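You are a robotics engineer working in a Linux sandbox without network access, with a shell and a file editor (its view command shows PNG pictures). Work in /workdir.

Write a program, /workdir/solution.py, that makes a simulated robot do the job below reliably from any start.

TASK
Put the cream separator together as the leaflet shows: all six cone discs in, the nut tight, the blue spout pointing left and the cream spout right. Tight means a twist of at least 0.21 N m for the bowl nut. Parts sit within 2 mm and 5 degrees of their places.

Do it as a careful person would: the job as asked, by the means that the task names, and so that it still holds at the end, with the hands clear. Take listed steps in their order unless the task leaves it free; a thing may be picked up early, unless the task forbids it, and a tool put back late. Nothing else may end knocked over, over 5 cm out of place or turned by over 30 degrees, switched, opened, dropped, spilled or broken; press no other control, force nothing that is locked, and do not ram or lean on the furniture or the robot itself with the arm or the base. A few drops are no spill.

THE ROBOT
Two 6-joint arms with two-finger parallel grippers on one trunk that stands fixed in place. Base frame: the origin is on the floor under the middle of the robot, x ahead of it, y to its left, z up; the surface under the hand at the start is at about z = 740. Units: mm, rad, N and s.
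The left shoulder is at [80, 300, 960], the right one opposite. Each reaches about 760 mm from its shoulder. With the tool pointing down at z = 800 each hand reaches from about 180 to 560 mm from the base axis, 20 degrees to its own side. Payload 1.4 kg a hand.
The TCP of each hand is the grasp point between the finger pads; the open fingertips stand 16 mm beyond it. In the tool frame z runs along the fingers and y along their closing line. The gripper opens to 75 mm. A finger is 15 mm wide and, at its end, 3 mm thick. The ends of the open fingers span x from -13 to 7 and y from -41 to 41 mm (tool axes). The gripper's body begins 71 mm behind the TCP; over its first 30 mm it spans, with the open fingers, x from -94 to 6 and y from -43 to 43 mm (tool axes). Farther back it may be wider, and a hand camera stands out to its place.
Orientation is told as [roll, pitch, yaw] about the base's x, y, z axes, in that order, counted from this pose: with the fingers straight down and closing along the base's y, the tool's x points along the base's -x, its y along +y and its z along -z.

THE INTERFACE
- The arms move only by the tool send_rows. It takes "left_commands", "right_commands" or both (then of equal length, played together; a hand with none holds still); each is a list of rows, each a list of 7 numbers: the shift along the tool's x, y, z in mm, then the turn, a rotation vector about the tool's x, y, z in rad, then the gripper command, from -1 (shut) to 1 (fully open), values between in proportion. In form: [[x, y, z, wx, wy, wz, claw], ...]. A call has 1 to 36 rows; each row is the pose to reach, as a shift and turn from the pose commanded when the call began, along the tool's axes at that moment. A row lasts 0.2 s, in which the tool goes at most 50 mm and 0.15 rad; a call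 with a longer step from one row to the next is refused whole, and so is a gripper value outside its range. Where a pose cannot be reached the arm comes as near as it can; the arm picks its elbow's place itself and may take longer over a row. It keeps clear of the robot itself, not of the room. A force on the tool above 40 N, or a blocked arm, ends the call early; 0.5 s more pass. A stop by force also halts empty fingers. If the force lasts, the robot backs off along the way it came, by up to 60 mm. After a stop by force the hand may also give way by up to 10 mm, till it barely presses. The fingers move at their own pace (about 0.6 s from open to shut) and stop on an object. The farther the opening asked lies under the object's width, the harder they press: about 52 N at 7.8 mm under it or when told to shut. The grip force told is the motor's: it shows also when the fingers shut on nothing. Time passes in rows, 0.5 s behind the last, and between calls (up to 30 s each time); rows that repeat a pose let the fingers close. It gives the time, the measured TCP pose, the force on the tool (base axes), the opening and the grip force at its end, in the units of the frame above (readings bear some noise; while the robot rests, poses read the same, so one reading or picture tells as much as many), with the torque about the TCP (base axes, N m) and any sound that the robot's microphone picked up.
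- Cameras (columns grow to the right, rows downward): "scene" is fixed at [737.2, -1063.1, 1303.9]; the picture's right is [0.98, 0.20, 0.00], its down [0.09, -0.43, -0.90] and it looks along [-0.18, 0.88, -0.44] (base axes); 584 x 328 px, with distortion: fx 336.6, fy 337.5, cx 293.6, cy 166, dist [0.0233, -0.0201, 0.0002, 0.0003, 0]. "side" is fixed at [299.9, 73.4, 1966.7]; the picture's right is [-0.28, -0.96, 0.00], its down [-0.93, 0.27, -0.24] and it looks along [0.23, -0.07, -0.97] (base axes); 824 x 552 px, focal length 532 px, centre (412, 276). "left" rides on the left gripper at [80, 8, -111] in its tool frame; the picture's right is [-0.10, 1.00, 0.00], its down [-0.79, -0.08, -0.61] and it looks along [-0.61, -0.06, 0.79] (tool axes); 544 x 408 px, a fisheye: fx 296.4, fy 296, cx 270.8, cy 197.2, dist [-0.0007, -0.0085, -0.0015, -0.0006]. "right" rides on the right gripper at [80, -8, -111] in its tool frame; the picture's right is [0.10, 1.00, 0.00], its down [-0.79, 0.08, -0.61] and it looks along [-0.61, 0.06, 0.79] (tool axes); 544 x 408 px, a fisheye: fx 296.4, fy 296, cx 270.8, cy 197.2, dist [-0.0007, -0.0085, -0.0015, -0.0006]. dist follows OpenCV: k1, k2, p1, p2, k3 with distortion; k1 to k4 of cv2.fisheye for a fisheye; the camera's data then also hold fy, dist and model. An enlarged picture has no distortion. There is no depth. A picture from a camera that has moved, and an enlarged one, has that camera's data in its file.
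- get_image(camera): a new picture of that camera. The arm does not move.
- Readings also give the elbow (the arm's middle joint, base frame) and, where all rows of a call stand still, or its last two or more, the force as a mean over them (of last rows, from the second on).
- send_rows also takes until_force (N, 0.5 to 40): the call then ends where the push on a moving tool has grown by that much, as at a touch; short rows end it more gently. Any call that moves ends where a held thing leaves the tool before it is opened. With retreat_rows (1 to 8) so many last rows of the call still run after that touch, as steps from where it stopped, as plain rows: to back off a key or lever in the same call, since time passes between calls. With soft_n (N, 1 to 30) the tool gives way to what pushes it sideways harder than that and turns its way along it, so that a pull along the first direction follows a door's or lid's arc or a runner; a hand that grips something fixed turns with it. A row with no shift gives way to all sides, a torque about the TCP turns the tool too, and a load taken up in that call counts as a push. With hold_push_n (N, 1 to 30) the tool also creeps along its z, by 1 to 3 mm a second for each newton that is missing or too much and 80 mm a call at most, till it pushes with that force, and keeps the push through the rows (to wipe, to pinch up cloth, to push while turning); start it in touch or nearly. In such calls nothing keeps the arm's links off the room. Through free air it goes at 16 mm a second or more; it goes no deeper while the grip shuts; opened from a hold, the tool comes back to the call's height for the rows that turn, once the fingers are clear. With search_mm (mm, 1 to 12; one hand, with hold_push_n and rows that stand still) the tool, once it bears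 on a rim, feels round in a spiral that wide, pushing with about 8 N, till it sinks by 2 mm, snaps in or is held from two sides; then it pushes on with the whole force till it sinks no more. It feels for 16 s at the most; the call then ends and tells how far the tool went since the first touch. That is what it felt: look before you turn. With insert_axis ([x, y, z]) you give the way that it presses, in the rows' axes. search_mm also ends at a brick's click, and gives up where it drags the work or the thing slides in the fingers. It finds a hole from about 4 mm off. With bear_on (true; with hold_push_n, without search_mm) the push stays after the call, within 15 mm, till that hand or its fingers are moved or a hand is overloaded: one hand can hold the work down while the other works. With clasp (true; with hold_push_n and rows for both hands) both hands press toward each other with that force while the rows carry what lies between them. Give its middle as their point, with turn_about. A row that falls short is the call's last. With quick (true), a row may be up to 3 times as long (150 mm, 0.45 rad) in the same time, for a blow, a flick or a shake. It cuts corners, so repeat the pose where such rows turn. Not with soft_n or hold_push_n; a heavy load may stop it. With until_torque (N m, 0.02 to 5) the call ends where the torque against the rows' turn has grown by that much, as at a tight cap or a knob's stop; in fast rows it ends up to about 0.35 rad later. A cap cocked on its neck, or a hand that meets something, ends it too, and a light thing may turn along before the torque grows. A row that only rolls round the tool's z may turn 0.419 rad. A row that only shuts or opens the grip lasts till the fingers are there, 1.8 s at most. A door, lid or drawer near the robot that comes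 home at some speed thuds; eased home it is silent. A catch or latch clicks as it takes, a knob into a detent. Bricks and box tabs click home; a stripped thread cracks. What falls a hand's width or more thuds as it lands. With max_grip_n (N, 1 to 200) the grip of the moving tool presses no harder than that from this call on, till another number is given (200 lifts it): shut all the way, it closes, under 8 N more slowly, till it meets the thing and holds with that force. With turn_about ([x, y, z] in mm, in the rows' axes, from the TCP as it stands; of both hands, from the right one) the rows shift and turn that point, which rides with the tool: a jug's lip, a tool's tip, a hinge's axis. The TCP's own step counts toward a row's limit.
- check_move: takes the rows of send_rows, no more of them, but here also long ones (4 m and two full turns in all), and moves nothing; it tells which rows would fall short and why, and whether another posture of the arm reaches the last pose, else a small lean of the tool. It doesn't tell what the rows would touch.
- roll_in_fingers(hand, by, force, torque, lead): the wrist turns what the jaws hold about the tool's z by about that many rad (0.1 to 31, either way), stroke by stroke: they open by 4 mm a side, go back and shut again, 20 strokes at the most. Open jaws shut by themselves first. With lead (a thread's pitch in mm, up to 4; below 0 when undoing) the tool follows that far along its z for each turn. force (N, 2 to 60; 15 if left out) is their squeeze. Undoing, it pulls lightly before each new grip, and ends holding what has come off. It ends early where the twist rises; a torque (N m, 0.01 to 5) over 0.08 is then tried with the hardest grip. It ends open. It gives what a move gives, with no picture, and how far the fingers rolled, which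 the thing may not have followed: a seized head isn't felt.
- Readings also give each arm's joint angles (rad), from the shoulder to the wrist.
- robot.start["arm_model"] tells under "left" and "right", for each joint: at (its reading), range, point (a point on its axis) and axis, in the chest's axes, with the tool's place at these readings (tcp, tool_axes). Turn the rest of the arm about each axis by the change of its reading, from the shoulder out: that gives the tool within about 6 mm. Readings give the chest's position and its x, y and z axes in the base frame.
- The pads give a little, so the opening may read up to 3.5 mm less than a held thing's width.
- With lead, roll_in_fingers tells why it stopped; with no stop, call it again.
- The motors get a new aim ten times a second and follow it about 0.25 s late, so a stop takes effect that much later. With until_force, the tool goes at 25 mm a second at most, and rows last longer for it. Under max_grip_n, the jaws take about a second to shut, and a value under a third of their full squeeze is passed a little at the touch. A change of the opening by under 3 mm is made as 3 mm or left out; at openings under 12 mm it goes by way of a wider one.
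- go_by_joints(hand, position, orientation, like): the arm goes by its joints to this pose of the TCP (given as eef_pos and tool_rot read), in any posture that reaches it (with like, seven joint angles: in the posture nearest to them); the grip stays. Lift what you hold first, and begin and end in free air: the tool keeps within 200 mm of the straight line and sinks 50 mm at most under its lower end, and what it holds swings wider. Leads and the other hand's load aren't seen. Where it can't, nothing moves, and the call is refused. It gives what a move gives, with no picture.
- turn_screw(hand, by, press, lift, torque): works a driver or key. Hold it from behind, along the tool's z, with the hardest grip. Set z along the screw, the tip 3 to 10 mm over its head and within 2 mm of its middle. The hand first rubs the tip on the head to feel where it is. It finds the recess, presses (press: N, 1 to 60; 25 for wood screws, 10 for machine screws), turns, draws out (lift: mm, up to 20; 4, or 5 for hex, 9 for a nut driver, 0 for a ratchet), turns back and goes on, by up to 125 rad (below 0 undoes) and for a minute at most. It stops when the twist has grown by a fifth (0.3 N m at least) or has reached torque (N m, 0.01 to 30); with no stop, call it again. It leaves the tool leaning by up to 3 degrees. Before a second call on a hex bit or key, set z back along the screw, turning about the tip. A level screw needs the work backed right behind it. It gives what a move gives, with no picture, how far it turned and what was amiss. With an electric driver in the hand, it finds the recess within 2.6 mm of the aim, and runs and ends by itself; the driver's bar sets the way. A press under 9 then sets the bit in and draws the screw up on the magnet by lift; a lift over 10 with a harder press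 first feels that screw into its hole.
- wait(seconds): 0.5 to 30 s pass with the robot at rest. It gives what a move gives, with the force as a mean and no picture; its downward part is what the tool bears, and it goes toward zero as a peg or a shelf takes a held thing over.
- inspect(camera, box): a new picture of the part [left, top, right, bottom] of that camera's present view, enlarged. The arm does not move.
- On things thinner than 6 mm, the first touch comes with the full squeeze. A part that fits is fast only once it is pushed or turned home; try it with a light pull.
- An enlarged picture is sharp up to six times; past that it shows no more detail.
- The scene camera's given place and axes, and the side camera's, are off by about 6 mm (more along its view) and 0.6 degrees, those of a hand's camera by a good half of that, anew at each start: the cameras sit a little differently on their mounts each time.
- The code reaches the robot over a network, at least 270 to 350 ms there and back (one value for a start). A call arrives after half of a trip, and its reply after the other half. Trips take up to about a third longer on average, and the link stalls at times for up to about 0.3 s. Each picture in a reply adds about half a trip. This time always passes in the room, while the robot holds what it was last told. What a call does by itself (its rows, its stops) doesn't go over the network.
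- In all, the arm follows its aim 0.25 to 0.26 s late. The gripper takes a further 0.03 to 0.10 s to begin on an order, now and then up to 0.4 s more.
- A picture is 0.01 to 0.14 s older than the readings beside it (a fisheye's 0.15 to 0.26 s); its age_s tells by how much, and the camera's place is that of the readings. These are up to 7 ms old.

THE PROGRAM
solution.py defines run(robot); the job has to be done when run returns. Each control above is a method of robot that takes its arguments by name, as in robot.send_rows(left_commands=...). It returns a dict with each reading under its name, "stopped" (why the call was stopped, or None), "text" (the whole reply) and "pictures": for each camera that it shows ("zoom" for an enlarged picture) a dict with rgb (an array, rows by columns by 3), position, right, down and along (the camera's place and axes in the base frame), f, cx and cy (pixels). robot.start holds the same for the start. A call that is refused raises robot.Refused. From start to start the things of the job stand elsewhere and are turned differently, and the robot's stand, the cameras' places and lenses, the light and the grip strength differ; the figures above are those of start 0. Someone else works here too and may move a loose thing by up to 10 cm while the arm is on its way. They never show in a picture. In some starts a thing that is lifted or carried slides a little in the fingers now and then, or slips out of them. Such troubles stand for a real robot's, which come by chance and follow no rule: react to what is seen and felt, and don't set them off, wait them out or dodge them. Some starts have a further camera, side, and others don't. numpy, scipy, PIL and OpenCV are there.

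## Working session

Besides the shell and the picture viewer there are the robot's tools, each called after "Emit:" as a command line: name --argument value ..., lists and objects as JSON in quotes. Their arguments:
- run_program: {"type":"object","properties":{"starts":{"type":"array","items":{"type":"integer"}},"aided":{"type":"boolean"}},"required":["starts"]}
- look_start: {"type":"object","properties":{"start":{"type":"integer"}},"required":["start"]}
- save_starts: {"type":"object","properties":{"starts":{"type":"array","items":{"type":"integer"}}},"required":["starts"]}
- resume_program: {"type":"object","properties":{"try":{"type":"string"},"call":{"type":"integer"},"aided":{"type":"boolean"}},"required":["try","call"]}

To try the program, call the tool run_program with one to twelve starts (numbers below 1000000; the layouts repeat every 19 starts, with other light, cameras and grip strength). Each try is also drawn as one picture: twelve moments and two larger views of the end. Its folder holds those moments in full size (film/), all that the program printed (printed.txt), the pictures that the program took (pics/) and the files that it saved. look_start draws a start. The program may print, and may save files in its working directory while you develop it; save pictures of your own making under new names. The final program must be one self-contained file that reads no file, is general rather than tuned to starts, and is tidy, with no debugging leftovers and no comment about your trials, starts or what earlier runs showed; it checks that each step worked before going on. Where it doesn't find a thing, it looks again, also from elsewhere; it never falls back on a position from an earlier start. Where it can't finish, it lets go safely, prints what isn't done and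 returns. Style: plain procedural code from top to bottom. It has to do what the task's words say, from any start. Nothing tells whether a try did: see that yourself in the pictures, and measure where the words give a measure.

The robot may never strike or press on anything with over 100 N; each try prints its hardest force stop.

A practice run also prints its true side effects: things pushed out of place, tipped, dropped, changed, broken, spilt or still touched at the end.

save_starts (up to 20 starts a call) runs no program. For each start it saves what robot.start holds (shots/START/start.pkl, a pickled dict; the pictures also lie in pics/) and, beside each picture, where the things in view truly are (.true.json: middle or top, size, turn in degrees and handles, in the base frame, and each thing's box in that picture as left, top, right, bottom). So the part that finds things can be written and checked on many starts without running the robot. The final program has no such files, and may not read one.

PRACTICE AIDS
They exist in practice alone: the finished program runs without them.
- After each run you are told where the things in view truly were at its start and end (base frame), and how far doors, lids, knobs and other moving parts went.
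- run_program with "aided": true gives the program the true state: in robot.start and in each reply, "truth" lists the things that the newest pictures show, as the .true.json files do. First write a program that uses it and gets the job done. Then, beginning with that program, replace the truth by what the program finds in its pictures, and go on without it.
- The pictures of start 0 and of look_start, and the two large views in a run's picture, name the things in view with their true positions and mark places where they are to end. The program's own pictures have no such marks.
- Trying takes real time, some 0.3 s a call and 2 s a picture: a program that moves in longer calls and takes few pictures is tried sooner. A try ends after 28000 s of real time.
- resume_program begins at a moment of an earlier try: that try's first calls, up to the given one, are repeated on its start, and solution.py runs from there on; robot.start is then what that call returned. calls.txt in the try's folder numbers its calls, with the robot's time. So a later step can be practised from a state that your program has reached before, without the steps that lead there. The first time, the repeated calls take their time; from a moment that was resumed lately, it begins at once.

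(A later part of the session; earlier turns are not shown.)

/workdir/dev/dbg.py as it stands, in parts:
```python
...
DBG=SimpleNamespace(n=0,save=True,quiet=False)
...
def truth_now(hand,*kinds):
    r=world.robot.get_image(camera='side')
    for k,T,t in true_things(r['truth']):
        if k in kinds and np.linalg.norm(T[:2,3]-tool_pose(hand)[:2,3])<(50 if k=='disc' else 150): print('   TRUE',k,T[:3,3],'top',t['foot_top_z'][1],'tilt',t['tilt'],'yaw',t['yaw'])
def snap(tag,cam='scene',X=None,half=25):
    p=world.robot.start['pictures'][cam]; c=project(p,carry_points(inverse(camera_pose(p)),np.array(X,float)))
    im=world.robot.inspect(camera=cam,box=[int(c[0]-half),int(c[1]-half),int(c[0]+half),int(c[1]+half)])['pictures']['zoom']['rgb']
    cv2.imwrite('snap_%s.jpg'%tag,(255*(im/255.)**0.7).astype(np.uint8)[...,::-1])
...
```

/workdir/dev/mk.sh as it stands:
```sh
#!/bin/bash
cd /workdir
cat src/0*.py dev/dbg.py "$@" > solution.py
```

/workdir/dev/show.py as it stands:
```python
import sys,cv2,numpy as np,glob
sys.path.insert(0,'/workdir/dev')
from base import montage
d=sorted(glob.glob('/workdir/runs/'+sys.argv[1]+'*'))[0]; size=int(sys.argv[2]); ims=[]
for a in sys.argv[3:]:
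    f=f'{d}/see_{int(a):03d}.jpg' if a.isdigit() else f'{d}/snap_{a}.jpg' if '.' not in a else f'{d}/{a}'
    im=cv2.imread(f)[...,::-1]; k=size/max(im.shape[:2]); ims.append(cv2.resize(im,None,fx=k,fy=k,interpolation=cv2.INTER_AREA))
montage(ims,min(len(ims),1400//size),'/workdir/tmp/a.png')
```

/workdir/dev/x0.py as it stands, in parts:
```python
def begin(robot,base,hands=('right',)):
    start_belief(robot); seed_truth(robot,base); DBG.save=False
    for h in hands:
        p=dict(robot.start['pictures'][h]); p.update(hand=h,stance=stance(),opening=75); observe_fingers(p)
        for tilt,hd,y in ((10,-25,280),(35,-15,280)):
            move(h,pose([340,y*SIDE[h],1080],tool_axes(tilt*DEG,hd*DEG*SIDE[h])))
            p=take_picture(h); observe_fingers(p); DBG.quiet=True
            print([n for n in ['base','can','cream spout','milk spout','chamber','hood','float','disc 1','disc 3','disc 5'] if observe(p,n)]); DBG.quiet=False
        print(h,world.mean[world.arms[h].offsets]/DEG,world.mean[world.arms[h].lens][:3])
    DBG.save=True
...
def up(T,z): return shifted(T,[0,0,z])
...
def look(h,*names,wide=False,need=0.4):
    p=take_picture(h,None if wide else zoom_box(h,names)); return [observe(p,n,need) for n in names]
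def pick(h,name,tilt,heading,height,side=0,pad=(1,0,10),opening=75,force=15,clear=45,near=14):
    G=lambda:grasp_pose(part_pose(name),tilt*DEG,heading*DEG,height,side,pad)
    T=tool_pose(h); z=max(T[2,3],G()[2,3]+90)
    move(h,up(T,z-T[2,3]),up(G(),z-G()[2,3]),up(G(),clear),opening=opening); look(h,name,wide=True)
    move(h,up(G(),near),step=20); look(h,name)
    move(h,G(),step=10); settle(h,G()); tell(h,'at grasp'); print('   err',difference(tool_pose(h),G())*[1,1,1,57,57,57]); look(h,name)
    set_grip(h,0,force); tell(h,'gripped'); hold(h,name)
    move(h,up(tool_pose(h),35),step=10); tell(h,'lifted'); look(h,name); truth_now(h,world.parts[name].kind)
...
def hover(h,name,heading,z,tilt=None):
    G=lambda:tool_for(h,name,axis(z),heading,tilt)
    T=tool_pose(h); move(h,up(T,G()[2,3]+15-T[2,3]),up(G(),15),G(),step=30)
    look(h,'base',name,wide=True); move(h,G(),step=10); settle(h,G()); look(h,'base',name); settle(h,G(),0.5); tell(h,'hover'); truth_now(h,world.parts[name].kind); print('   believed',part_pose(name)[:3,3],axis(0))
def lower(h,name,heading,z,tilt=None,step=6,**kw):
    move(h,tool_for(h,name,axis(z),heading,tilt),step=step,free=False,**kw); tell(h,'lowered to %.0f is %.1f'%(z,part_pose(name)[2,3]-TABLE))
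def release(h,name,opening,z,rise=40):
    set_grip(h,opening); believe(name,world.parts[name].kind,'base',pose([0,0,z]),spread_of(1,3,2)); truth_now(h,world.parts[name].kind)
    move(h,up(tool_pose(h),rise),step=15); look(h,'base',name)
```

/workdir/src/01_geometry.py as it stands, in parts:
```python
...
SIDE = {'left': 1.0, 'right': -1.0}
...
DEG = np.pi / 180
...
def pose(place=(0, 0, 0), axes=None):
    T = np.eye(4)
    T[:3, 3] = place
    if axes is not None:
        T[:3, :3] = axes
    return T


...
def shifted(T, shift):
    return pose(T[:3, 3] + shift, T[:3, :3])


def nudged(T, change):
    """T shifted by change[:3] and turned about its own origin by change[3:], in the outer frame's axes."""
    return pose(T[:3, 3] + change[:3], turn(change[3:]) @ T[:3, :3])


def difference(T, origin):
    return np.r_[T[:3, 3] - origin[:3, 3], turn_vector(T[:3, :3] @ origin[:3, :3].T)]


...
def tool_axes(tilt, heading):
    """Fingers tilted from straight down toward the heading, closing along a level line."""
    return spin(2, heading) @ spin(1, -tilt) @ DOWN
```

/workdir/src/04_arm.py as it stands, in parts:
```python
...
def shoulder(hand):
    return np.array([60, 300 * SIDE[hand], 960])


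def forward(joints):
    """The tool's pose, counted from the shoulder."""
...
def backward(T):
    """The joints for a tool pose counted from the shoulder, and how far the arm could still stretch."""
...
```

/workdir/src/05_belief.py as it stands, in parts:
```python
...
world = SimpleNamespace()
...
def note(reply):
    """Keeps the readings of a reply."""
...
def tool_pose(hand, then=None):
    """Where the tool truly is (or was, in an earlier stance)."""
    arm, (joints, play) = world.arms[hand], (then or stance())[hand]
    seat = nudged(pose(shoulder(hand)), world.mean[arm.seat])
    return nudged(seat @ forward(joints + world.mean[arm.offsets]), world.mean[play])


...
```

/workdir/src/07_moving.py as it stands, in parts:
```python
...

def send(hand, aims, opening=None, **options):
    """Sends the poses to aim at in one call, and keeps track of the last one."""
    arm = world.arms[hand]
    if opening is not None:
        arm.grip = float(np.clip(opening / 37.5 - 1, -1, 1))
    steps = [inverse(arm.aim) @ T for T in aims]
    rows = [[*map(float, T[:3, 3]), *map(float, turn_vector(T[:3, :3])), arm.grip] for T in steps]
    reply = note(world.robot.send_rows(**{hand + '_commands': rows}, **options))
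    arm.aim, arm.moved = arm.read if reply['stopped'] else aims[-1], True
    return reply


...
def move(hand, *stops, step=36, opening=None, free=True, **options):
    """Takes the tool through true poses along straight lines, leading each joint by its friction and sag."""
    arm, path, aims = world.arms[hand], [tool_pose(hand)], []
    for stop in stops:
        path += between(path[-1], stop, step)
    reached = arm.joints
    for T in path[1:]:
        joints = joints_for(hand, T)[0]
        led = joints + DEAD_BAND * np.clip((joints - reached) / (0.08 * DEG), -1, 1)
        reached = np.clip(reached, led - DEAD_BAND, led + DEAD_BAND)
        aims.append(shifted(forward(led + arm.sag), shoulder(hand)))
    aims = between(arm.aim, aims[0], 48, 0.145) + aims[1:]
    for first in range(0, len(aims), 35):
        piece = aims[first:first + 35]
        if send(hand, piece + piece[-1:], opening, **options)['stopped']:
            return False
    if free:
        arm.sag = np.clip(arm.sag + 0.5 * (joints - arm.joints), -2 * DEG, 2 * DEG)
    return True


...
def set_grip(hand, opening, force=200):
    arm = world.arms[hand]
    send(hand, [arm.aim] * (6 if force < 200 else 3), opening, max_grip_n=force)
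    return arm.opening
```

Emit:
run_program --starts '[5]' --aided true

```text
start 5: the program ran to its end; ended at 196 s after 128 calls; force stops 0; side effects: none; picture: runs/015_start5/film.png
truly, at the start (base frame, mm): sealing ring middle [432.0, 464.0, 762.0], turned -91.0 degrees; cone disc middle [430.0, 376.0, 769.0], turned -91.0 degrees; cone disc middle [429.0, 288.0, 769.0], turned -91.0 degrees; cone disc middle [427.0, 200.0, 769.0], turned -91.0 degrees; cone disc middle [522.0, 462.0, 769.0], turned -91.0 degrees; cone disc middle [520.0, 374.0, 769.0], turned -91.0 degrees; cone disc middle [519.0, 286.0, 769.0], turned -91.0 degrees; necked disc middle [517.0, 198.0, 778.0], turned -91.0 degrees; bowl hood middle [481.0, 13.0, 773.0], turned -174.0 degrees; milk spout middle [680.0, 236.0, 770.0], turned 121.0 degrees; cream spout middle [541.0, -225.0, 761.0], turned -65.0 degrees; float chamber middle [773.0, -49.0, 768.0], turned 61.0 degrees; float middle [488.0, -451.0, 752.0], turned -83.0 degrees; milk can middle [709.0, -452.0, 783.0], turned 178.0 degrees; bowl nut middle [413.0, -66.0, 746.0], turned -48.0 degrees; peg board middle [474.0, 331.0, 760.0], turned -91.0 degrees
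truly, at the end (base frame, mm): sealing ring middle [435.0, 465.0, 762.0], turned -94.0 degrees; cone disc middle [431.0, 376.0, 769.0], turned -92.0 degrees; cone disc middle [429.0, 288.0, 769.0], turned -92.0 degrees; cone disc middle [595.0, 0.0, 863.0], turned -106.0 degrees; cone disc middle [523.0, 462.0, 769.0], turned -92.0 degrees; cone disc middle [521.0, 374.0, 769.0], turned -92.0 degrees; cone disc middle [519.0, 286.0, 769.0], turned -92.0 degrees; necked disc middle [595.0, 0.0, 876.0], turned -108.0 degrees; bowl hood middle [595.0, 0.0, 881.0], turned -154.0 degrees; milk spout middle [680.0, 236.0, 770.0], turned 121.0 degrees; cream spout middle [541.0, -225.0, 761.0], turned -65.0 degrees; float chamber middle [773.0, -49.0, 768.0], turned 61.0 degrees; float middle [488.0, -451.0, 752.0], turned -83.0 degrees; milk can middle [709.0, -452.0, 783.0], turned 178.0 degrees; bowl nut middle [413.0, -66.0, 746.0], turned -48.0 degrees; peg board middle [475.0, 331.0, 760.0], turned -92.0 degrees
truly, parts that move: separator crank turns from 0 (shut) to 360 (open) degrees: -0 at the start, -0 to -0 on the way, -0 at the end
 -108.0
   believed [595.1  -1.9 934.5] [595.3  -2.2 739.8]
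lowered to 165 is 166.6 l tcp [589.8  -1.1 941.6] open 23.8 F [ 4.2 -1.8  0.8] M [ 2.  3. -3.]
lowered to 126 is 126.3 l tcp [589.9   0.6 901.2] open 23.8 F [-0.1  0.2 -0.1] M [ 7. -1. -1.]
   TRUE necked disc [595.   0. 858.] top 894.0 tilt 0 yaw -108.0
   see#54 l z base fit 0.90 OK at [595.3  -2.2 739.9] axis [-0.3 -0.1] inno [-0.2  0.7  0.6] dist 271
   see#55 l z necked disc fit 0.86 OK at [594.5  -3.  857.9] axis [-0.8  0.1] inno [-0.5  0.1 -0.2] dist 182
   see#56 l w hood fit 0.24 NO at [480.8  12.  738.2] axis [ 0.2 -0.3] inno [-0.2 -1.8  0.3] dist 198
   see#57 l z hood fit 0.85 OK at [481.   11.9 739.9] axis [-0.2 -0.2] inno [-1.6 -0.8 -0.2] dist 188
at grasp l tcp [474.6  14.7 805.9] open 54.7 F [ 2.3 -1.6 -0.9] M [ 1. -4.  3.]
   err [-1.9 -0.4 -0.9 -0.   0.2 -0.2]
   see#58 l z hood fit 0.84 OK at [481.   11.9 739.9] axis [-0.3 -0.2] inno [-1.5 -0.6 -0.3] dist 173
gripped l tcp [474.   15.5 807.7] open 32.8 F [ 1.4 -0.2  0.7] M [ 7.  0. -1.]
lifted l tcp [469.1  19.8 832.9] open 32.8 F [ 0.1  0.3 -2.7] M [-1. -2.  1.]
   see#59 l z hood fit 0.94 OK at [472.6  16.6 764.6] axis [ 1.6 -1.4] inno [-0.6  0.   0.5] dist 175
   TRUE hood [474.  17. 762.] top 833.0 tilt 2 yaw -173.0
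   see#60 l w base fit 0.28 NO at [596.1  -1.7 739.3] axis [-0.2 -0.3] inno [ 0.7 -0.6  0.6] dist 326
   see#61 l w hood fit 0.74 OK at [588.4  -0.3 929.7] axis [ 0.7 -0.7] inno [-0.2 -0.4  0.4] dist 175
   see#62 l z base fit 0.61 OK at [595.7  -2.5 738.8] axis [0.2 0.4] inno [-1.6  0.8  8.3] dist 335
   see#63 l z hood fit 0.90 OK at [591.4  -0.9 944. ] axis [-0.7 -0. ] inno [-0.   0.1  0.1] dist 175
hover l tcp [587.1   2.5 988.3] open 32.8 F [ 0.3 -0.8 -1.5] M [-3. -3.  5.]
   TRUE hood [592.  -1. 914.] top 983.0 tilt 2 yaw -168.0
   believed [592.8  -0.4 920.1] [595.3  -2.2 739.9]
lowered to 160 is 169.3 l tcp [590.4  -1.  977.1] open 32.8 F [ 9.4 -5.5  2.3] M [3. 6. 0.]
lowered to 135 is 141.8 l tcp [589.2   0.3 949.7] open 32.8 F [ 3.7 -2.2 -0.6] M [ 4.  3. -5.]
lowered to 120 is 139.8 l tcp [588.9   0.3 947.6] open 32.8 F [ 2.3 -1.   3.2] M [ 5. 14. -4.]
lowered to 113 is 138.1 l tcp [589.1   0.6 945.8] open 32.8 F [-3.2  2.2  2.7] M [ 4. 12.  1.]
   TRUE hood [595.   0. 848.] top 915.0 tilt 0 yaw -154.0
   see#64 l z base fit 0.78 OK at [594.9  -2.  740.8] axis [-0.2 -0. ] inno [ 1.5  1.7 -1.8] dist 302
   see#65 l z hood fit 0.87 OK at [595.5  -2.7 848.1] axis [-0.3 -0. ] inno [-0.1 -4.1  1.1] dist 211
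```

```bash
cd /workdir; cut -c1-150 $(ls -d runs/* | tail -1)/printed.txt | grep -v " base fit\|believed"
```

```text
   see#1 l w fingers fit 0.92 OK at [397.2 300.3 883. ] axis [ 0.1 -0.3] inno [4.4 1.9 4.5] dist 142
   see#2 l w fingers fit 0.90 OK at [ 354.7  282.  1064.7] axis [11.6 -4.2] inno [ 0.   0.1 -0.3] dist 142
['base', 'can', 'cream spout', 'milk spout', 'chamber', 'hood', 'float', 'disc 1', 'disc 3', 'disc 5']
   see#13 l w fingers fit 0.90 OK at [ 340.1  280.  1071.6] axis [31.3 -7.5] inno [-0.   0.1 -0. ] dist 142
['base', 'can', 'cream spout', 'milk spout', 'chamber', 'hood', 'float', 'disc 3', 'disc 5']
left [ 0.   0.4  0.8  4.5  0.6 -0.7] [ 4.2 -3.8 -2.5]
   see#24 l w ring fit 0.91 OK at [430.9 464.2 760.3] axis [-0.4 -0.2] inno [ 8.6  1.8 -8.5] dist 147
   see#25 l z ring fit 0.96 OK at [430.8 464.3 760.2] axis [-0.4 -0.2] inno [ 3.5  0.8 -2.1] dist 145
at grasp l tcp [427.  462.4 764.9] open 74.9 F [ 1.2  1.  -1.8] M [ 2. -3. -4.]
   err [ 1.4  0.8 -5.2  0.  -0.2  0.2]
   see#26 l z ring fit 0.91 OK at [430.9 464.3 760.2] axis [-0.4 -0.2] inno [ 0.2  0.6 -1.1] dist 146
gripped l tcp [426.1 463.4 765.4] open 50.0 F [ 0.3 -0.7 -0.2] M [-1.  2. 20.]
lifted l tcp [428.3 465.1 797.8] open 11.9 F [-0.2  0.1 -4.4] M [ 5. -7. -2.]
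   see#27 l z ring fit 0.28 NO at [434.6 464.4 793.4] axis [-0.   2.4] inno [-1.6  0.5  0.6] dist 148
   TRUE ring [435. 465. 760.] top 764.0 tilt 0 yaw -94.0
   see#29 l w ring fit 0.08 NO at [588.7  -0.5 964.5] axis [ 0.2 -0.1] inno [0.5 0.1 0.3] dist 148
   see#31 l z ring fit 0.14 NO at [591.6  -5.  939.6] axis [-3.5 -0.7] inno [-0.4 -1.  -1.1] dist 146
hover l tcp [592.5   0.6 946.2] open 0.0 F [ 2.4 -1.8  0.8] M [ 0.  4. -7.]
lowered to 140 is 181.6 l tcp [608.4 -10.1 926.2] open 0.0 F [ 0.2 -0.7  6.6] M [10. 21. -1.]
lowered to 115 is 173.8 l tcp [616.4 -14.9 918.1] open 0.0 F [-3.4  1.9  7.1] M [ 7. 24.  0.]
   see#33 l z ring fit 0.15 NO at [623.3 -19.4 909.4] axis [-8.3  6.6] inno [ 0.7 -0.2 -1.3] dist 146
   see#35 l z ring fit 0.69 OK at [594.1  -1.9 845.4] axis [ 1.9 -1.5] inno [-0.2 -2.5 -0.4] dist 158
   see#36 l w disc 3 fit 0.78 OK at [425.4 200.4 760.1] axis [ 0.1 -0.2] inno [ 0.1  0.4 -2.4] dist 166
   see#37 l z disc 3 fit 0.85 OK at [425.5 200.3 760.1] axis [-0.2 -0.2] inno [-0.7  0.1 -1.2] dist 156
at grasp l tcp [419.6 202.6 768.6] open 74.9 F [ 2.6 -1.3 -4. ] M [ 0. -4.  6.]
   err [-0.1  0.7 -0.1 -0.   0.   0.1]
   see#38 l z disc 3 fit 0.84 OK at [425.5 200.3 760.1] axis [-0.3 -0.2] inno [-0.4  0.3 -0.9] dist 150
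gripped l tcp [418.8 202.1 768.3] open 58.7 F [ 0.4 -1.1 -1. ] M [-3. -4.  1.]
lifted l tcp [417.4 203.  801.8] open 58.7 F [-0.1 -0.6 -1.3] M [-2. -3.  1.]
   see#39 l z disc 3 fit 0.87 OK at [423.4 201.1 793.7] axis [ 0.2 -0.7] inno [ 0.3 -0.2 -0.1] dist 150
   TRUE disc [425. 201. 792.] top 811.0 tilt 1 yaw -92.0
   see#41 l w disc 3 fit 0.69 OK at [595.1  -1.1 943.3] axis [-1.   0.5] inno [-0.2 -0.4  0.8] dist 151
   see#43 l z disc 3 fit 0.84 OK at [592.9  -4.5 932.9] axis [0.5 0.1] inno [0.1 0.1 0.2] dist 151
hover l tcp [588.2   0.9 943.2] open 58.7 F [ 4.2 -1.9  0.5] M [-2.  7. -1.]
   TRUE disc [595.   0. 934.] top 953.0 tilt 0 yaw -106.0
lowered to 165 is 163.1 l tcp [588.7  -0.2 911.8] open 58.3 F [ 1.6 -1.2  1.4] M [0. 2. 3.]
lowered to 122 is 120.6 l tcp [588.2  -0.1 869.2] open 58.3 F [ 0.  -0.1  0.8] M [ 2.  7. -6.]
   TRUE disc [595.   0. 854.] top 872.0 tilt 0 yaw -106.0
   see#45 l z disc 3 fit 0.86 OK at [594.3  -1.9 854.2] axis [-0.6  0.1] inno [ 0.2  0.3 -0.9] dist 164
   see#46 l w necked disc fit 0.76 OK at [516.8 198.1 759.8] axis [ 0.2 -0.1] inno [ 0.2 -1.  -0.6] dist 177
   see#47 l z necked disc fit 0.90 OK at [516.5 198.4 759.9] axis [-0.2 -0.1] inno [ 0.5 -0.1 -0.9] dist 167
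at grasp l tcp [512.1 199.1 794.4] open 45.0 F [ 2.3 -0.6 -0.6] M [-1. -1.  3.]
   err [-0.5 -0.1  0.2 -0.1  0.2 -0.1]
   see#48 l z necked disc fit 0.91 OK at [516.3 198.2 759.9] axis [-0.3 -0.1] inno [-1.   0.2 -0.8] dist 156
gripped l tcp [511.7 199.8 794.2] open 23.8 F [ 2.4  0.  -0.9] M [-4. -3. -4.]
lifted l tcp [510.6 200.2 828. ] open 23.8 F [ 1.3 -0.1 -2.1] M [-4. -2.  1.]
   see#49 l z necked disc fit 0.91 OK at [514.4 198.7 793.8] axis [ 0.1 -0.1] inno [ 0.8 -0.4 -0.3] dist 156
   TRUE necked disc [515. 199. 793.] top 829.0 tilt 0 yaw -91.0
   see#51 l w necked disc fit 0.72 OK at [596.4  -1.9 935.3] axis [-0.4 -0.1] inno [-0.3 -0.5  0.8] dist 157
   see#53 l z necked disc fit 0.83 OK at [593.4  -2.6 934.4] axis [ 0.6 -0.1] inno [ 0.1  0.1 -0.4] dist 156
hover l tcp [590.8   0.5 969.5] open 23.8 F [ 3.5 -2.5  1.2] M [1. 3. 0.]
   TRUE necked disc [594.   0. 934.] top 970.0 tilt 0 yaw -108.0
lowered to 165 is 166.6 l tcp [589.8  -1.1 941.6] open 23.8 F [ 4.2 -1.8  0.8] M [ 2.  3. -3.]
lowered to 126 is 126.3 l tcp [589.9   0.6 901.2] open 23.8 F [-0.1  0.2 -0.1] M [ 7. -1. -1.]
   TRUE necked disc [595.   0. 858.] top 894.0 tilt 0 yaw -108.0
   see#55 l z necked disc fit 0.86 OK at [594.5  -3.  857.9] axis [-0.8  0.1] inno [-0.5  0.1 -0.2] dist 182
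   see#56 l w hood fit 0.24 NO at [480.8  12.  738.2] axis [ 0.2 -0.3] inno [-0.2 -1.8  0.3] dist 198
   see#57 l z hood fit 0.85 OK at [481.   11.9 739.9] axis [-0.2 -0.2] inno [-1.6 -0.8 -0.2] dist 188
at grasp l tcp [474.6  14.7 805.9] open 54.7 F [ 2.3 -1.6 -0.9] M [ 1. -4.  3.]
   err [-1.9 -0.4 -0.9 -0.   0.2 -0.2]
   see#58 l z hood fit 0.84 OK at [481.   11.9 739.9] axis [-0.3 -0.2] inno [-1.5 -0.6 -0.3] dist 173
gripped l tcp [474.   15.5 807.7] open 32.8 F [ 1.4 -0.2  0.7] M [ 7.  0. -1.]
lifted l tcp [469.1  19.8 832.9] open 32.8 F [ 0.1  0.3 -2.7] M [-1. -2.  1.]
   see#59 l z hood fit 0.94 OK at [472.6  16.6 764.6] axis [ 1.6 -1.4] inno [-0.6  0.   0.5] dist 175
   TRUE hood [474.  17. 762.] top 833.0 tilt 2 yaw -173.0
   see#61 l w hood fit 0.74 OK at [588.4  -0.3 929.7] axis [ 0.7 -0.7] inno [-0.2 -0.4  0.4] dist 175
   see#63 l z hood fit 0.90 OK at [591.4  -0.9 944. ] axis [-0.7 -0. ] inno [-0.   0.1  0.1] dist 175
hover l tcp [587.1   2.5 988.3] open 32.8 F [ 0.3 -0.8 -1.5] M [-3. -3.  5.]
   TRUE hood [592.  -1. 914.] top 983.0 tilt 2 yaw -168.0
lowered to 160 is 169.3 l tcp [590.4  -1.  977.1] open 32.8 F [ 9.4 -5.5  2.3] M [3. 6. 0.]
lowered to 135 is 141.8 l tcp [589.2   0.3 949.7] open 32.8 F [ 3.7 -2.2 -0.6] M [ 4.  3. -5.]
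lowered to 120 is 139.8 l tcp [588.9   0.3 947.6] open 32.8 F [ 2.3 -1.   3.2] M [ 5. 14. -4.]
lowered to 113 is 138.1 l tcp [589.1   0.6 945.8] open 32.8 F [-3.2  2.2  2.7] M [ 4. 12.  1.]
   TRUE hood [595.   0. 848.] top 915.0 tilt 0 yaw -154.0
   see#65 l z hood fit 0.87 OK at [595.5  -2.7 848.1] axis [-0.3 -0. ] inno [-0.1 -4.1  1.1] dist 211
```

```bash
cd /workdir; python dev/show.py 015 350 26 27 35 56 60 62 63 65; grep -n "" runs/015_start5/calls.txt | sed -n 8,20p | cut -c1-200
```

```text
8:8 12.8 s inspect
9:9 14.6 s send_rows
10:10 15.9 s send_rows
11:11 17.1 s send_rows
12:12 18.4 s send_rows
13:13 18.8 s inspect
14:14 22.8 s send_rows
15:15 26.3 s send_rows
16:16 26.6 s inspect
17:17 27.4 s get_image
18:18 28.0 s inspect
19:19 34.0 s send_rows
20:20 34.4 s get_image
```

View /workdir/tmp/a.png

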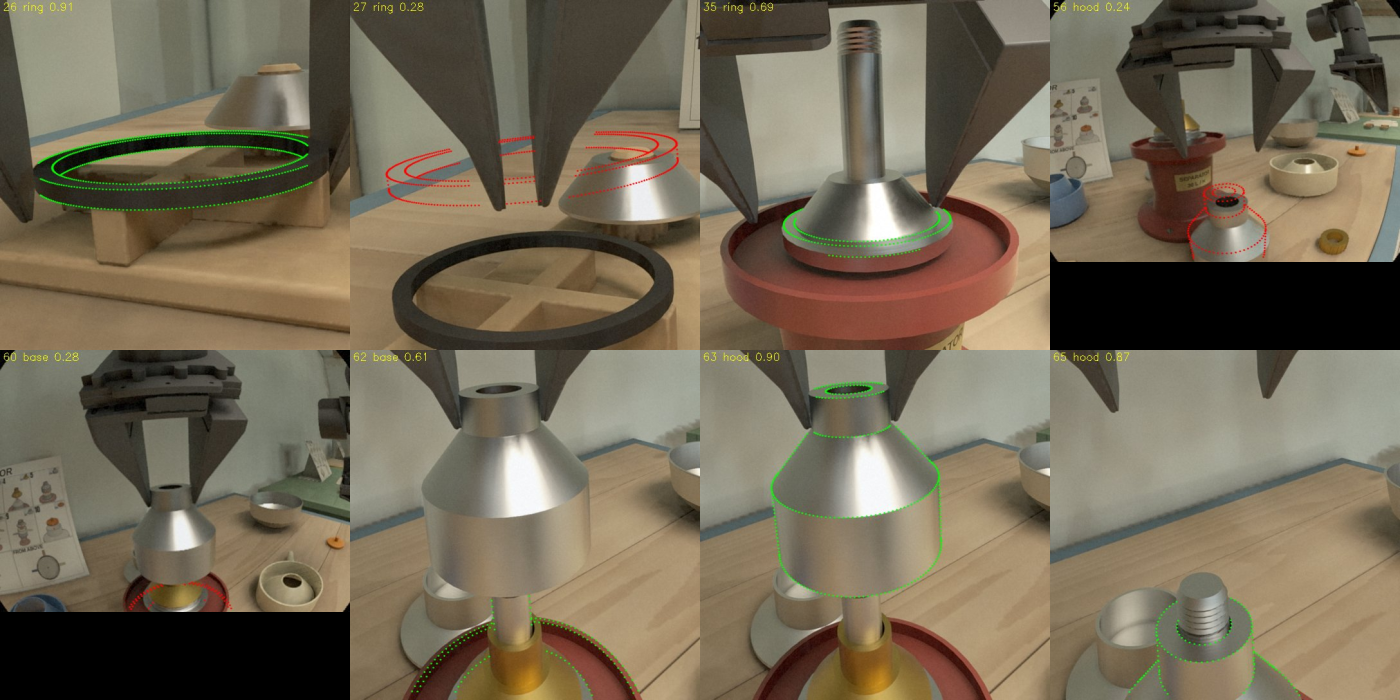

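```bash
cd /workdir; cat > dev/x4.py <<'E'
def watch(h,target,tag):
    a=world.arms[h]; out=[difference(tool_pose(h),target)[:3]]
    for _ in range(3):
        note(world.robot.wait(seconds=0.5)); out.append(difference(tool_pose(h),target)[:3])
    print(tag,*out,'sag',a.sag/DEG,'lag',(backward(shifted(a.aim,-shoulder(h)))[0]-a.joints)/DEG,'F',a.force)
def run(robot):
    begin(robot,(592,2),('left',)); h='left'
    T=pose([480,200,1000],tool_axes(43*DEG,-20*DEG))
    for d in ([0,0,0],[0,0,-100],[0,0,0],[60,-60,0]):
        move(h,shifted(T,d)); watch(h,shifted(T,d),'empty %s'%d)
    pick(h,'hood',43,-34,61,pad=(0,0,8),opening=55,near=25,force=30)
    move(h,up(tool_pose(h),150))
    for d in ([0,0,0],[0,0,0],[0,0,0],[0,0,-60],[0,0,-60],[0,0,0],[0,0,10],[0,0,0],[80,-60,0],[80,-60,0],[80,-60,0],[80,-60,-10],[80,-60,-20]):
        move(h,shifted(T,d)); watch(h,shifted(T,d),'hood %s'%d)
E
dev/mk.sh dev/x0.py dev/x4.py
```

```text
(no output)
```

Emit:
run_program --starts '[5]' --aided true

```text
start 5: the program ran to its end; ended at 121 s after 86 calls; force stops 0; side effects: sep hood is still touched; picture: runs/016_start5/film.png
truly, at the start (base frame, mm): sealing ring middle [432.0, 464.0, 762.0], turned -91.0 degrees; cone disc middle [430.0, 376.0, 769.0], turned -91.0 degrees; cone disc middle [429.0, 288.0, 769.0], turned -91.0 degrees; cone disc middle [427.0, 200.0, 769.0], turned -91.0 degrees; cone disc middle [522.0, 462.0, 769.0], turned -91.0 degrees; cone disc middle [520.0, 374.0, 769.0], turned -91.0 degrees; cone disc middle [519.0, 286.0, 769.0], turned -91.0 degrees; necked disc middle [517.0, 198.0, 778.0], turned -91.0 degrees; bowl hood middle [481.0, 13.0, 773.0], turned -174.0 degrees; milk spout middle [680.0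, 236.0, 770.0], turned 121.0 degrees; cream spout middle [541.0, -225.0, 761.0], turned -65.0 degrees; float chamber middle [773.0, -49.0, 768.0], turned 61.0 degrees; float middle [488.0, -451.0, 752.0], turned -83.0 degrees; milk can middle [709.0, -452.0, 783.0], turned 178.0 degrees; bowl nut middle [413.0, -66.0, 746.0], turned -48.0 degrees; peg board middle [474.0, 331.0, 760.0], turned -91.0 degrees
truly, at the end (base frame, mm): sealing ring middle [432.0, 464.0, 762.0], turned -91.0 degrees; cone disc middle [430.0, 376.0, 769.0], turned -91.0 degrees; cone disc middle [429.0, 288.0, 769.0], turned -91.0 degrees; cone disc middle [427.0, 200.0, 769.0], turned -91.0 degrees; cone disc middle [522.0, 462.0, 769.0], turned -91.0 degrees; cone disc middle [520.0, 374.0, 769.0], turned -91.0 degrees; cone disc middle [519.0, 286.0, 769.0], turned -91.0 degrees; necked disc middle [517.0, 198.0, 778.0], turned -91.0 degrees; bowl hood middle [568.0, 136.0, 941.0], turned -157.0 degrees; milk spout middle [680.0, 236.0, 770.0], turned 121.0 degrees; cream spout middle [541.0, -225.0, 761.0], turned -65.0 degrees; float chamber middle [773.0, -49.0, 768.0], turned 61.0 degrees; float middle [488.0, -451.0, 752.0], turned -83.0 degrees; milk can middle [709.0, -452.0, 783.0], turned 178.0 degrees; bowl nut middle [413.0, -66.0, 746.0], turned -48.0 degrees; separator crank middle [686.0, 0.0, 769.0], turned to -0.0 degrees (shut 0.0, open 360.0)
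truly, parts that move: separator crank turns from 0 (shut) to 360 (open) degrees: -0 at the start, -0 to -0 on the way, -0 at the end
pen 32.8 F [ 0.4 -0.3 -2.6] M [ 1. -3.  1.]
   see#27 l z hood fit 0.45 OK at [467.6  21.6 750.8] axis [ 3. -2.] inno [-0.8  0.8  4.1] dist 170
   TRUE hood [475.  17. 744.] top 817.0 tilt 4 yaw -171.0
hood [0, 0, 0] [ -9.6  -1.4 -15. ] [ -9.6  -1.4 -14.9] [ -9.6  -1.3 -14.9] [ -9.7  -1.3 -14.9] sag [-1.  -1.9 -1.7  1.3  0.7  0.7] lag [-0.4 -2.2 -2.6  1.8  1.5  1. ] F [ 2.  -0.8 -1.4]
hood [0, 0, 0] [-4.2 -0.  -6.8] [-4.2 -0.  -6.7] [-4.1 -0.  -6.7] [-4.1  0.1 -6.6] sag [-0.8 -1.9 -2.   1.3  0.9  0.7] lag [-0.6 -1.5 -3.   1.6  1.2  1. ] F [-3.4 -0.4 -2.5]
hood [0, 0, 0] [-1.9  0.2 -4.9] [-1.8  0.2 -5. ] [-1.8  0.2 -4.9] [-1.7  0.2 -4.8] sag [-0.8 -2.  -2.   1.5  0.9  0.6] lag [-0.6 -2.  -3.1  1.4  1.3  0.7] F [-1.   0.2 -2.9]
hood [0, 0, -60] [ 0.4 -0.5 -6.3] [ 0.3 -0.5 -6.4] [ 0.3 -0.5 -6.5] [ 0.3 -0.5 -6.6] sag [-0.8 -2.  -2.   1.6  0.8  0.6] lag [-0.7 -2.6 -1.7  1.4  1.1  0.5] F [ 0.  -0.4 -1.1]
hood [0, 0, -60] [-0.4  0.9 -5.5] [-0.5  0.8 -5.6] [-0.4  0.8 -5.5] [-0.4  0.8 -5.5] sag [-0.8 -2.  -2.   1.5  0.9  0.5] lag [-0.7 -3.1 -2.3  1.8  1.   0.7] F [ 1.6  0.1 -2. ]
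hood [0, 0, 0] [-2.5  1.1 -2. ] [-2.5  0.9 -1.4] [-2.4  0.9 -1.3] [-2.4  0.9 -1.2] sag [-0.9 -1.9 -2.   1.4  0.9  0.6] lag [-0.8 -2.3 -2.4  1.3  1.1  0.4] F [ 0.1 -0.8 -3. ]
hood [0, 0, 10] [-1.6 -0.1 -3.7] [-1.6 -0.1 -3.6] [-1.5 -0.1 -3.6] [-1.5 -0.1 -3.5] sag [-0.8 -1.9 -2.   1.4  0.9  0.5] lag [-0.8 -1.9 -2.8  1.8  1.   0.7] F [-0.4 -0.2 -3.1]
hood [0, 0, 0] [-1.8  1.  -5.1] [-1.9  0.4 -5.2] [-1.9  0.5 -5.3] [-1.9  0.5 -5.4] sag [-0.9 -1.9 -2.   1.7  0.8  0.5] lag [-0.7 -1.7 -2.7  1.7  1.   0.4] F [-0.7 -0.2 -1.7]
hood [80, -60, 0] [-3.1  2.4 -5.9] [-3.1  2.4 -5.8] [-3.1  2.3 -5.8] [-3.1  2.3 -5.7] sag [-1.  -1.8 -2.   1.8  0.8  0.5] lag [-1.1 -1.4 -3.4  2.1  0.6  0.3] F [-3.   1.  -2.7]
hood [80, -60, 0] [-1.9  0.9 -6.2] [-1.9  0.9 -6.2] [-1.8  0.9 -6.1] [-1.8  0.8 -6.1] sag [-1.  -1.9 -2.   1.9  0.7  0.5] lag [-1.1 -1.6 -3.1  1.9  0.9  0.5] F [-2.5  1.1 -2.4]
hood [80, -60, 0] [-2.3  2.6 -3.8] [-2.5  2.1 -3.9] [-2.5  2.1 -3.9] [-2.5  2.1 -3.9] sag [-1.1 -2.  -2.   1.5  0.7  0.5] lag [-1.2 -2.4 -2.5  1.5  0.4  0.4] F [ 1.6  0.3 -1.1]
hood [80, -60, -10] [-1.1  0.8 -2.4] [-1.2  0.6 -3.4] [-1.2  0.6 -3.4] [-1.3  0.6 -3.4] sag [-1.1 -2.  -2.   1.3  0.6  0.5] lag [-1.3 -2.5 -1.9  0.9  0.4  0.4] F [ 1.7 -1.1 -0.6]
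hood [80, -60, -20] [-0.9  1.1 -1.4] [-0.9  1.1 -1.3] [-0.9  1.1 -1.4] [-0.9  1.1 -1.4] sag [-1.2 -2.  -1.8  0.9  0.6  0.4] lag [-1.3 -2.6 -1.3  0.2  0.3  0.4] F [ 0.8  0.1 -1.7]
```

```bash
cd /workdir; sed -n 7,22p runs/016_start5/printed.txt | cut -c1-220
```

```text
empty [0, 0, 0] [ 6.8  4.6 -8.4] [ 6.8  4.5 -8.7] [ 6.8  4.5 -8.7] [ 6.8  4.4 -8.7] sag [-0.3 -0.6 -2.   2.   1.   1. ] lag [-0.7 -1.  -2.5  3.1  1.1  0.8] F [-0.5  0.3 -0.9]
empty [0, 0, -100] [ 8.2  0.4 -4.6] [ 8.1  0.4 -4.8] [ 8.   0.4 -4.9] [ 8.   0.3 -5. ] sag [-0.5 -1.6 -1.4  2.   1.1  1. ] lag [-0.7 -2.2 -0.5  2.6  1.4  0.9] F [ 0.8 -0.3  1.3]
empty [0, 0, 0] [ 0.1  1.  -1.5] [ 0.1  1.  -1.4] [ 0.2  1.  -1.3] [ 0.2  0.9 -1.2] sag [-0.6 -1.6 -1.7  2.   0.8  0.9] lag [-0.8 -1.8 -2.3  3.   0.9  0.9] F [ 0.4 -1.4 -1.6]
empty [60, -60, 0] [2.3 3.9 2. ] [2.3 3.9 2.1] [2.4 3.8 2.1] [2.4 3.8 2.1] sag [-0.8 -1.5 -1.6  2.   0.9  0.8] lag [-1.2 -1.1 -1.8  2.5  0.7  0.5] F [-2.3  1.3 -1.4]
   see#24 l w hood fit 0.87 OK at [480.4  12.6 740.3] axis [-0.2 -0.1] inno [-6.6  1.  -4.9] dist 187
   see#25 l z hood fit 0.84 OK at [480.4  12.6 740.4] axis [-0.4  0.2] inno [-1.2  1.5 -1.8] dist 180
at grasp l tcp [472.8  17.7 795.9] open 55.1 F [ 1.2 -1.  -0.8] M [ 1.  2. -1.]
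   err [ -3.2   2.2 -11.2   0.8   1.2  -0.2]
   see#26 l z hood fit 0.76 OK at [480.4  12.6 740.4] axis [-0.4  0.2] inno [ 0.2  0.6 -1.9] dist 170
gripped l tcp [479.7  11.5 807. ] open 32.8 F [-0.5 -0.1  1. ] M [-1. -5. -1.]
lifted l tcp [468.6  20.4 816.8] open 32.8 F [ 0.4 -0.3 -2.6] M [ 1. -3.  1.]
   see#27 l z hood fit 0.45 OK at [467.6  21.6 750.8] axis [ 3. -2.] inno [-0.8  0.8  4.1] dist 170
   TRUE hood [475.  17. 744.] top 817.0 tilt 4 yaw -171.0
hood [0, 0, 0] [ -9.6  -1.4 -15. ] [ -9.6  -1.4 -14.9] [ -9.6  -1.3 -14.9] [ -9.7  -1.3 -14.9] sag [-1.  -1.9 -1.7  1.3  0.7  0.7] lag [-0.4 -2.2 -2.6  1.8  1.5  1. ] F [ 2.  -0.8 -1.4]
hood [0, 0, 0] [-4.2 -0.  -6.8] [-4.2 -0.  -6.7] [-4.1 -0.  -6.7] [-4.1  0.1 -6.6] sag [-0.8 -1.9 -2.   1.3  0.9  0.7] lag [-0.6 -1.5 -3.   1.6  1.2  1. ] F [-3.4 -0.4 -2.5]
hood [0, 0, 0] [-1.9  0.2 -4.9] [-1.8  0.2 -5. ] [-1.8  0.2 -4.9] [-1.7  0.2 -4.8] sag [-0.8 -2.  -2.   1.5  0.9  0.6] lag [-0.6 -2.  -3.1  1.4  1.3  0.7] F [-1.   0.2 -2.9]
```

```bash
cd /workdir; python - <<'E'
s=open('src/07_moving.py').read()
s=s.replace("""    reached = arm.joints
""","""    path[-1:] = [nudged(path[-1], difference(path[-2], path[-1]) * share) for share in (0.4, 0.1, 0)]
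    reached = arm.joints
""")
s=s.replace("""        arm.sag = np.clip(arm.sag + 0.5 * (joints - arm.joints), -2 * DEG, 2 * DEG)
""","""        arm.sag = arm.sag + 0.5 * (joints - arm.joints)
        if np.abs(arm.sag).max() > (3 if held_by(hand) else 0.8) * DEG:
            arm.aim, arm.sag = shifted(forward(arm.joints + led - joints), shoulder(hand)), np.zeros(6)
    note_move(hand, stops[-1])
""")
s=s.replace("piece + piece[-1:]","piece + piece[-1:] * 2").replace("35):","34):").replace("first + 35","first + 34")
s=s.replace("def send(","""def held_by(hand):
    return next((name for name, part in world.parts.items() if part.on == hand), None)


def send(""")
open('src/07_moving.py','w').write(s)
s=open('dev/dbg.py').read()
s+='''def note_move(hand,T):
    if DBG.moves: print('      mv',hand[0],'err',difference(tool_pose(hand),T)*[1,1,1,57,57,57],'sag',world.arms[hand].sag/DEG)
DBG.moves=False
'''
open('dev/dbg.py','w').write(s)
s=open('dev/x0.py').read()
s=s.replace("((10,-25,280),(35,-15,280))","((20,-25,280),(35,-15,280))").replace("[340,y*SIDE[h],1080]","[340,y*SIDE[h],1030]")
s=s.replace("set_grip(h,opening); believe","set_grip(h,opening); world.arms[h].sag=np.zeros(6); believe")
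open('dev/x0.py','w').write(s)
E
cat > dev/x3.py <<'E'
def run(robot):
    begin(robot,(595,0),('left','right')); h='left'; B=[592,2,880]; DBG.moves=True
    move('right',pose([300,-380,1000],tool_axes(20*DEG,-15*DEG)))
    pick(h,'ring',43,44,2,side=-33.8,pad=(2,0,11.5),opening=18,force=10,near=16); snap('ringheld','side',tool_pose(h)[:3,3],35)
    hover(h,'ring',-29,200); snap('ringhover','scene',tool_pose(h)[:3,3],20)
    for z in (140,120): lower(h,'ring',-29,z)
    look(h,'base','ring'); release(h,'ring',12,108); move(h,up(tool_pose(h),70)); DBG.moves=False
    for name,hd,z in (('disc 3',-15,114),('necked disc',-12,118)):
        DBG.quiet=True
        if name=='disc 3': pick(h,name,43,hd,0.7)
        else: pick(h,name,43,hd,30,pad=(0,0,6),opening=45,near=25)
        hover(h,name,-29,195)
        for zz in (165,z+8): lower(h,name,-29,zz)
        release(h,name,75 if name=='disc 3' else 45,z); move(h,up(tool_pose(h),70))
    DBG.quiet=False; DBG.moves=True
    pick(h,'hood',43,-34,61,pad=(0,0,8),opening=55,near=25,force=30)
    hover(h,'hood',-29,195)
    for zz in (160,145,135,120,113): lower(h,'hood',-29,zz)
    release(h,'hood',55,112); snap('hood','side',B,30)
    move(h,up(tool_pose(h),30),pose([330,380,1000],tool_axes(20*DEG,10*DEG))); h='right'
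    pick(h,'nut',40,33,8,pad=(1,0,10),opening=50,force=20,near=18)
    hover(h,'nut',29,195)
    for zz in (190,186,182,176): lower(h,'nut',29,zz); truth_now(h,'nut')
    look(h,'hood','nut'); release(h,'nut',50,186,25)
E
dev/mk.sh dev/x0.py dev/x3.py
```

```text
(no output)
```

Emit:
run_program --starts '[5]' --aided true

```text
start 5: the program ran to its end; ended at 284 s after 161 calls; force stops 0; side effects: none; picture: runs/017_start5/film.png
truly, at the start (base frame, mm): sealing ring middle [432.0, 464.0, 762.0], turned -91.0 degrees; cone disc middle [430.0, 376.0, 769.0], turned -91.0 degrees; cone disc middle [429.0, 288.0, 769.0], turned -91.0 degrees; cone disc middle [427.0, 200.0, 769.0], turned -91.0 degrees; cone disc middle [522.0, 462.0, 769.0], turned -91.0 degrees; cone disc middle [520.0, 374.0, 769.0], turned -91.0 degrees; cone disc middle [519.0, 286.0, 769.0], turned -91.0 degrees; necked disc middle [517.0, 198.0, 778.0], turned -91.0 degrees; bowl hood middle [481.0, 13.0, 773.0], turned -174.0 degrees; milk spout middle [680.0, 236.0, 770.0], turned 121.0 degrees; cream spout middle [541.0, -225.0, 761.0], turned -65.0 degrees; float chamber middle [773.0, -49.0, 768.0], turned 61.0 degrees; float middle [488.0, -451.0, 752.0], turned -83.0 degrees; milk can middle [709.0, -452.0, 783.0], turned 178.0 degrees; bowl nut middle [413.0, -66.0, 746.0], turned -48.0 degrees; peg board middle [474.0, 331.0, 760.0], turned -91.0 degrees
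truly, at the end (base frame, mm): sealing ring middle [594.0, -1.0, 851.0], turned -172.0 degrees; cone disc middle [430.0, 376.0, 769.0], turned -91.0 degrees; cone disc middle [428.0, 288.0, 769.0], turned -91.0 degrees; cone disc middle [594.0, 0.0, 863.0], turned -105.0 degrees; cone disc middle [522.0, 462.0, 769.0], turned -91.0 degrees; cone disc middle [520.0, 374.0, 769.0], turned -91.0 degrees; cone disc middle [518.0, 286.0, 769.0], turned -91.0 degrees; necked disc middle [594.0, 0.0, 876.0], turned -105.0 degrees; bowl hood middle [595.0, 0.0, 898.0], turned -169.0 degrees; milk spout middle [680.0, 236.0, 770.0], turned 121.0 degrees; cream spout middle [541.0, -225.0, 761.0], turned -65.0 degrees; float chamber middle [773.0, -49.0, 768.0], turned 61.0 degrees; float middle [488.0, -451.0, 752.0], turned -83.0 degrees; milk can middle [709.0, -452.0, 783.0], turned 178.0 degrees; bowl nut middle [602.0, 2.0, 937.0], turned -39.0 degrees; separator crank middle [686.0, 0.0, 769.0], turned to -0.0 degrees (shut 0.0, open 360.0)
truly, parts that move: separator crank turns from 0 (shut) to 360 (open) degrees: -0 at the start, -0 to -0 on the way, -0 at the end
590.4   1.9 934.3] axis [ 0.2 -0.4] inno [-0.2 -0.3  0.6] dist 153
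      mv r err [-1.3  0.7 -1.   0.   0.1  0.1] sag [-0.1  0.4 -0.8  0.4  0.1 -0. ]
      mv r err [ 0.3  0.6  0.6  0.   0.1 -0. ] sag [-0.1  0.1 -0.3  0.   0.1 -0. ]
      mv r err [ 1.1  0.8 -0.6  0.2 -0.2  0.1] sag [-0.1  0.1 -0.4  0.3  0.1 -0. ]
      mv r err [-1.  -0.3  2.2 -0.1  0.1 -0.1] sag [-0.1  0.1 -0.1 -0.1  0.1 -0.1]
   see#95 r z base fit 0.80 OK at [593.6  -1.6 741.2] axis [-0.2 -0.3] inno [-1.1  2.2  1.3] dist 287
   see#96 r z nut fit 0.88 OK at [592.3  -2.5 937. ] axis [-0.  -0.1] inno [ 0.1  0.2 -0.2] dist 153
      mv r err [ 0.2  0.2 -1.3  0.   0.1 -0. ] sag [-0.1  0.1 -0.2  0.   0.1 -0.1]
      mv r err [-1.5 -0.9 -0.8 -0.3  0.3  0. ] sag [-0.1  0.2 -0.3 -0.1  0.1 -0.1]
      mv r err [ 2.8  1.3 -1.2  0.2 -0.2  0. ] sag [-0.1 -0.3  0.4 -0.2  0.1 -0.1]
hover r tcp [592.9  -2.5 952.4] open 28.4 F [-0.5 -0.2 -1.3] M [ 1. -3. -2.]
   TRUE nut [598.   1. 933.] top 945.0 tilt 0 yaw -50.0
   believed [596.1  -0.5 934.7] [593.7  -1.6 740.9]
      mv r err [ 1.   2.4  4.   0.5 -0.7  0.2] sag [-0.1 -0.3  0.4 -0.2  0.1 -0.1]
lowered to 190 is 195.0 r tcp [591.2  -1.4 952.5] open 28.4 F [12.   6.3  3.9] M [-2. 11.  6.]
   TRUE nut [598.   1. 933.] top 945.0 tilt 1 yaw -50.0
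      mv r err [ 1.8  0.5  7.   0.7 -1.1 -0. ] sag [-0.1 -0.3  0.4 -0.2  0.1 -0.1]
lowered to 186 is 194.0 r tcp [592.   -3.3 951.5] open 28.4 F [2.9 1.6 2.7] M [-4.  7. -4.]
   TRUE nut [598.   1. 933.] top 945.0 tilt 1 yaw -50.0
      mv r err [ 2.4  1.7  9.7  0.8 -1.3  0.1] sag [-0.1 -0.3  0.4 -0.2  0.1 -0.1]
lowered to 182 is 192.7 r tcp [592.5  -2.1 950.3] open 28.4 F [2.  1.3 2.8] M [-2. 13. -2.]
   TRUE nut [599.   1. 932.] top 944.0 tilt 0 yaw -49.0
      mv r err [ 6.3  4.1 14.9  1.4 -2.6  0. ] sag [-0.1 -0.3  0.4 -0.2  0.1 -0.1]
lowered to 176 is 192.0 r tcp [596.4   0.3 949.4] open 27.4 F [2.9 2.1 3.2] M [-3. 13.  3.]
   TRUE nut [601.   2. 931.] top 944.0 tilt 1 yaw -39.0
   see#97 r z hood fit 0.88 OK at [593.   -0.3 864.4] axis [ 1.  -1.7] inno [-3.   1.4  0.1] dist 177
   see#98 r z nut fit 0.83 OK at [600.    4.7 930.9] axis [-0.4 -1.3] inno [ 0.1 -0.   0.1] dist 153
   TRUE nut [602.   2. 929.] top 945.0 tilt 7 yaw -39.0
      mv r err [-0.   0.3 -0.3  0.   0.   0.1] sag [-0. -0.  0.  0.  0.  0.]
   see#99 r z base fit 0.89 OK at [593.7  -1.5 740.9] axis [-0.2 -0.1] inno [1.5 1.  1.4] dist 289
   see#100 r z nut fit 0.69 OK at [595.7  -1.8 933.3] axis [ 5.3 -4.7] inno [-2.2  6.5  1. ] dist 157
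```

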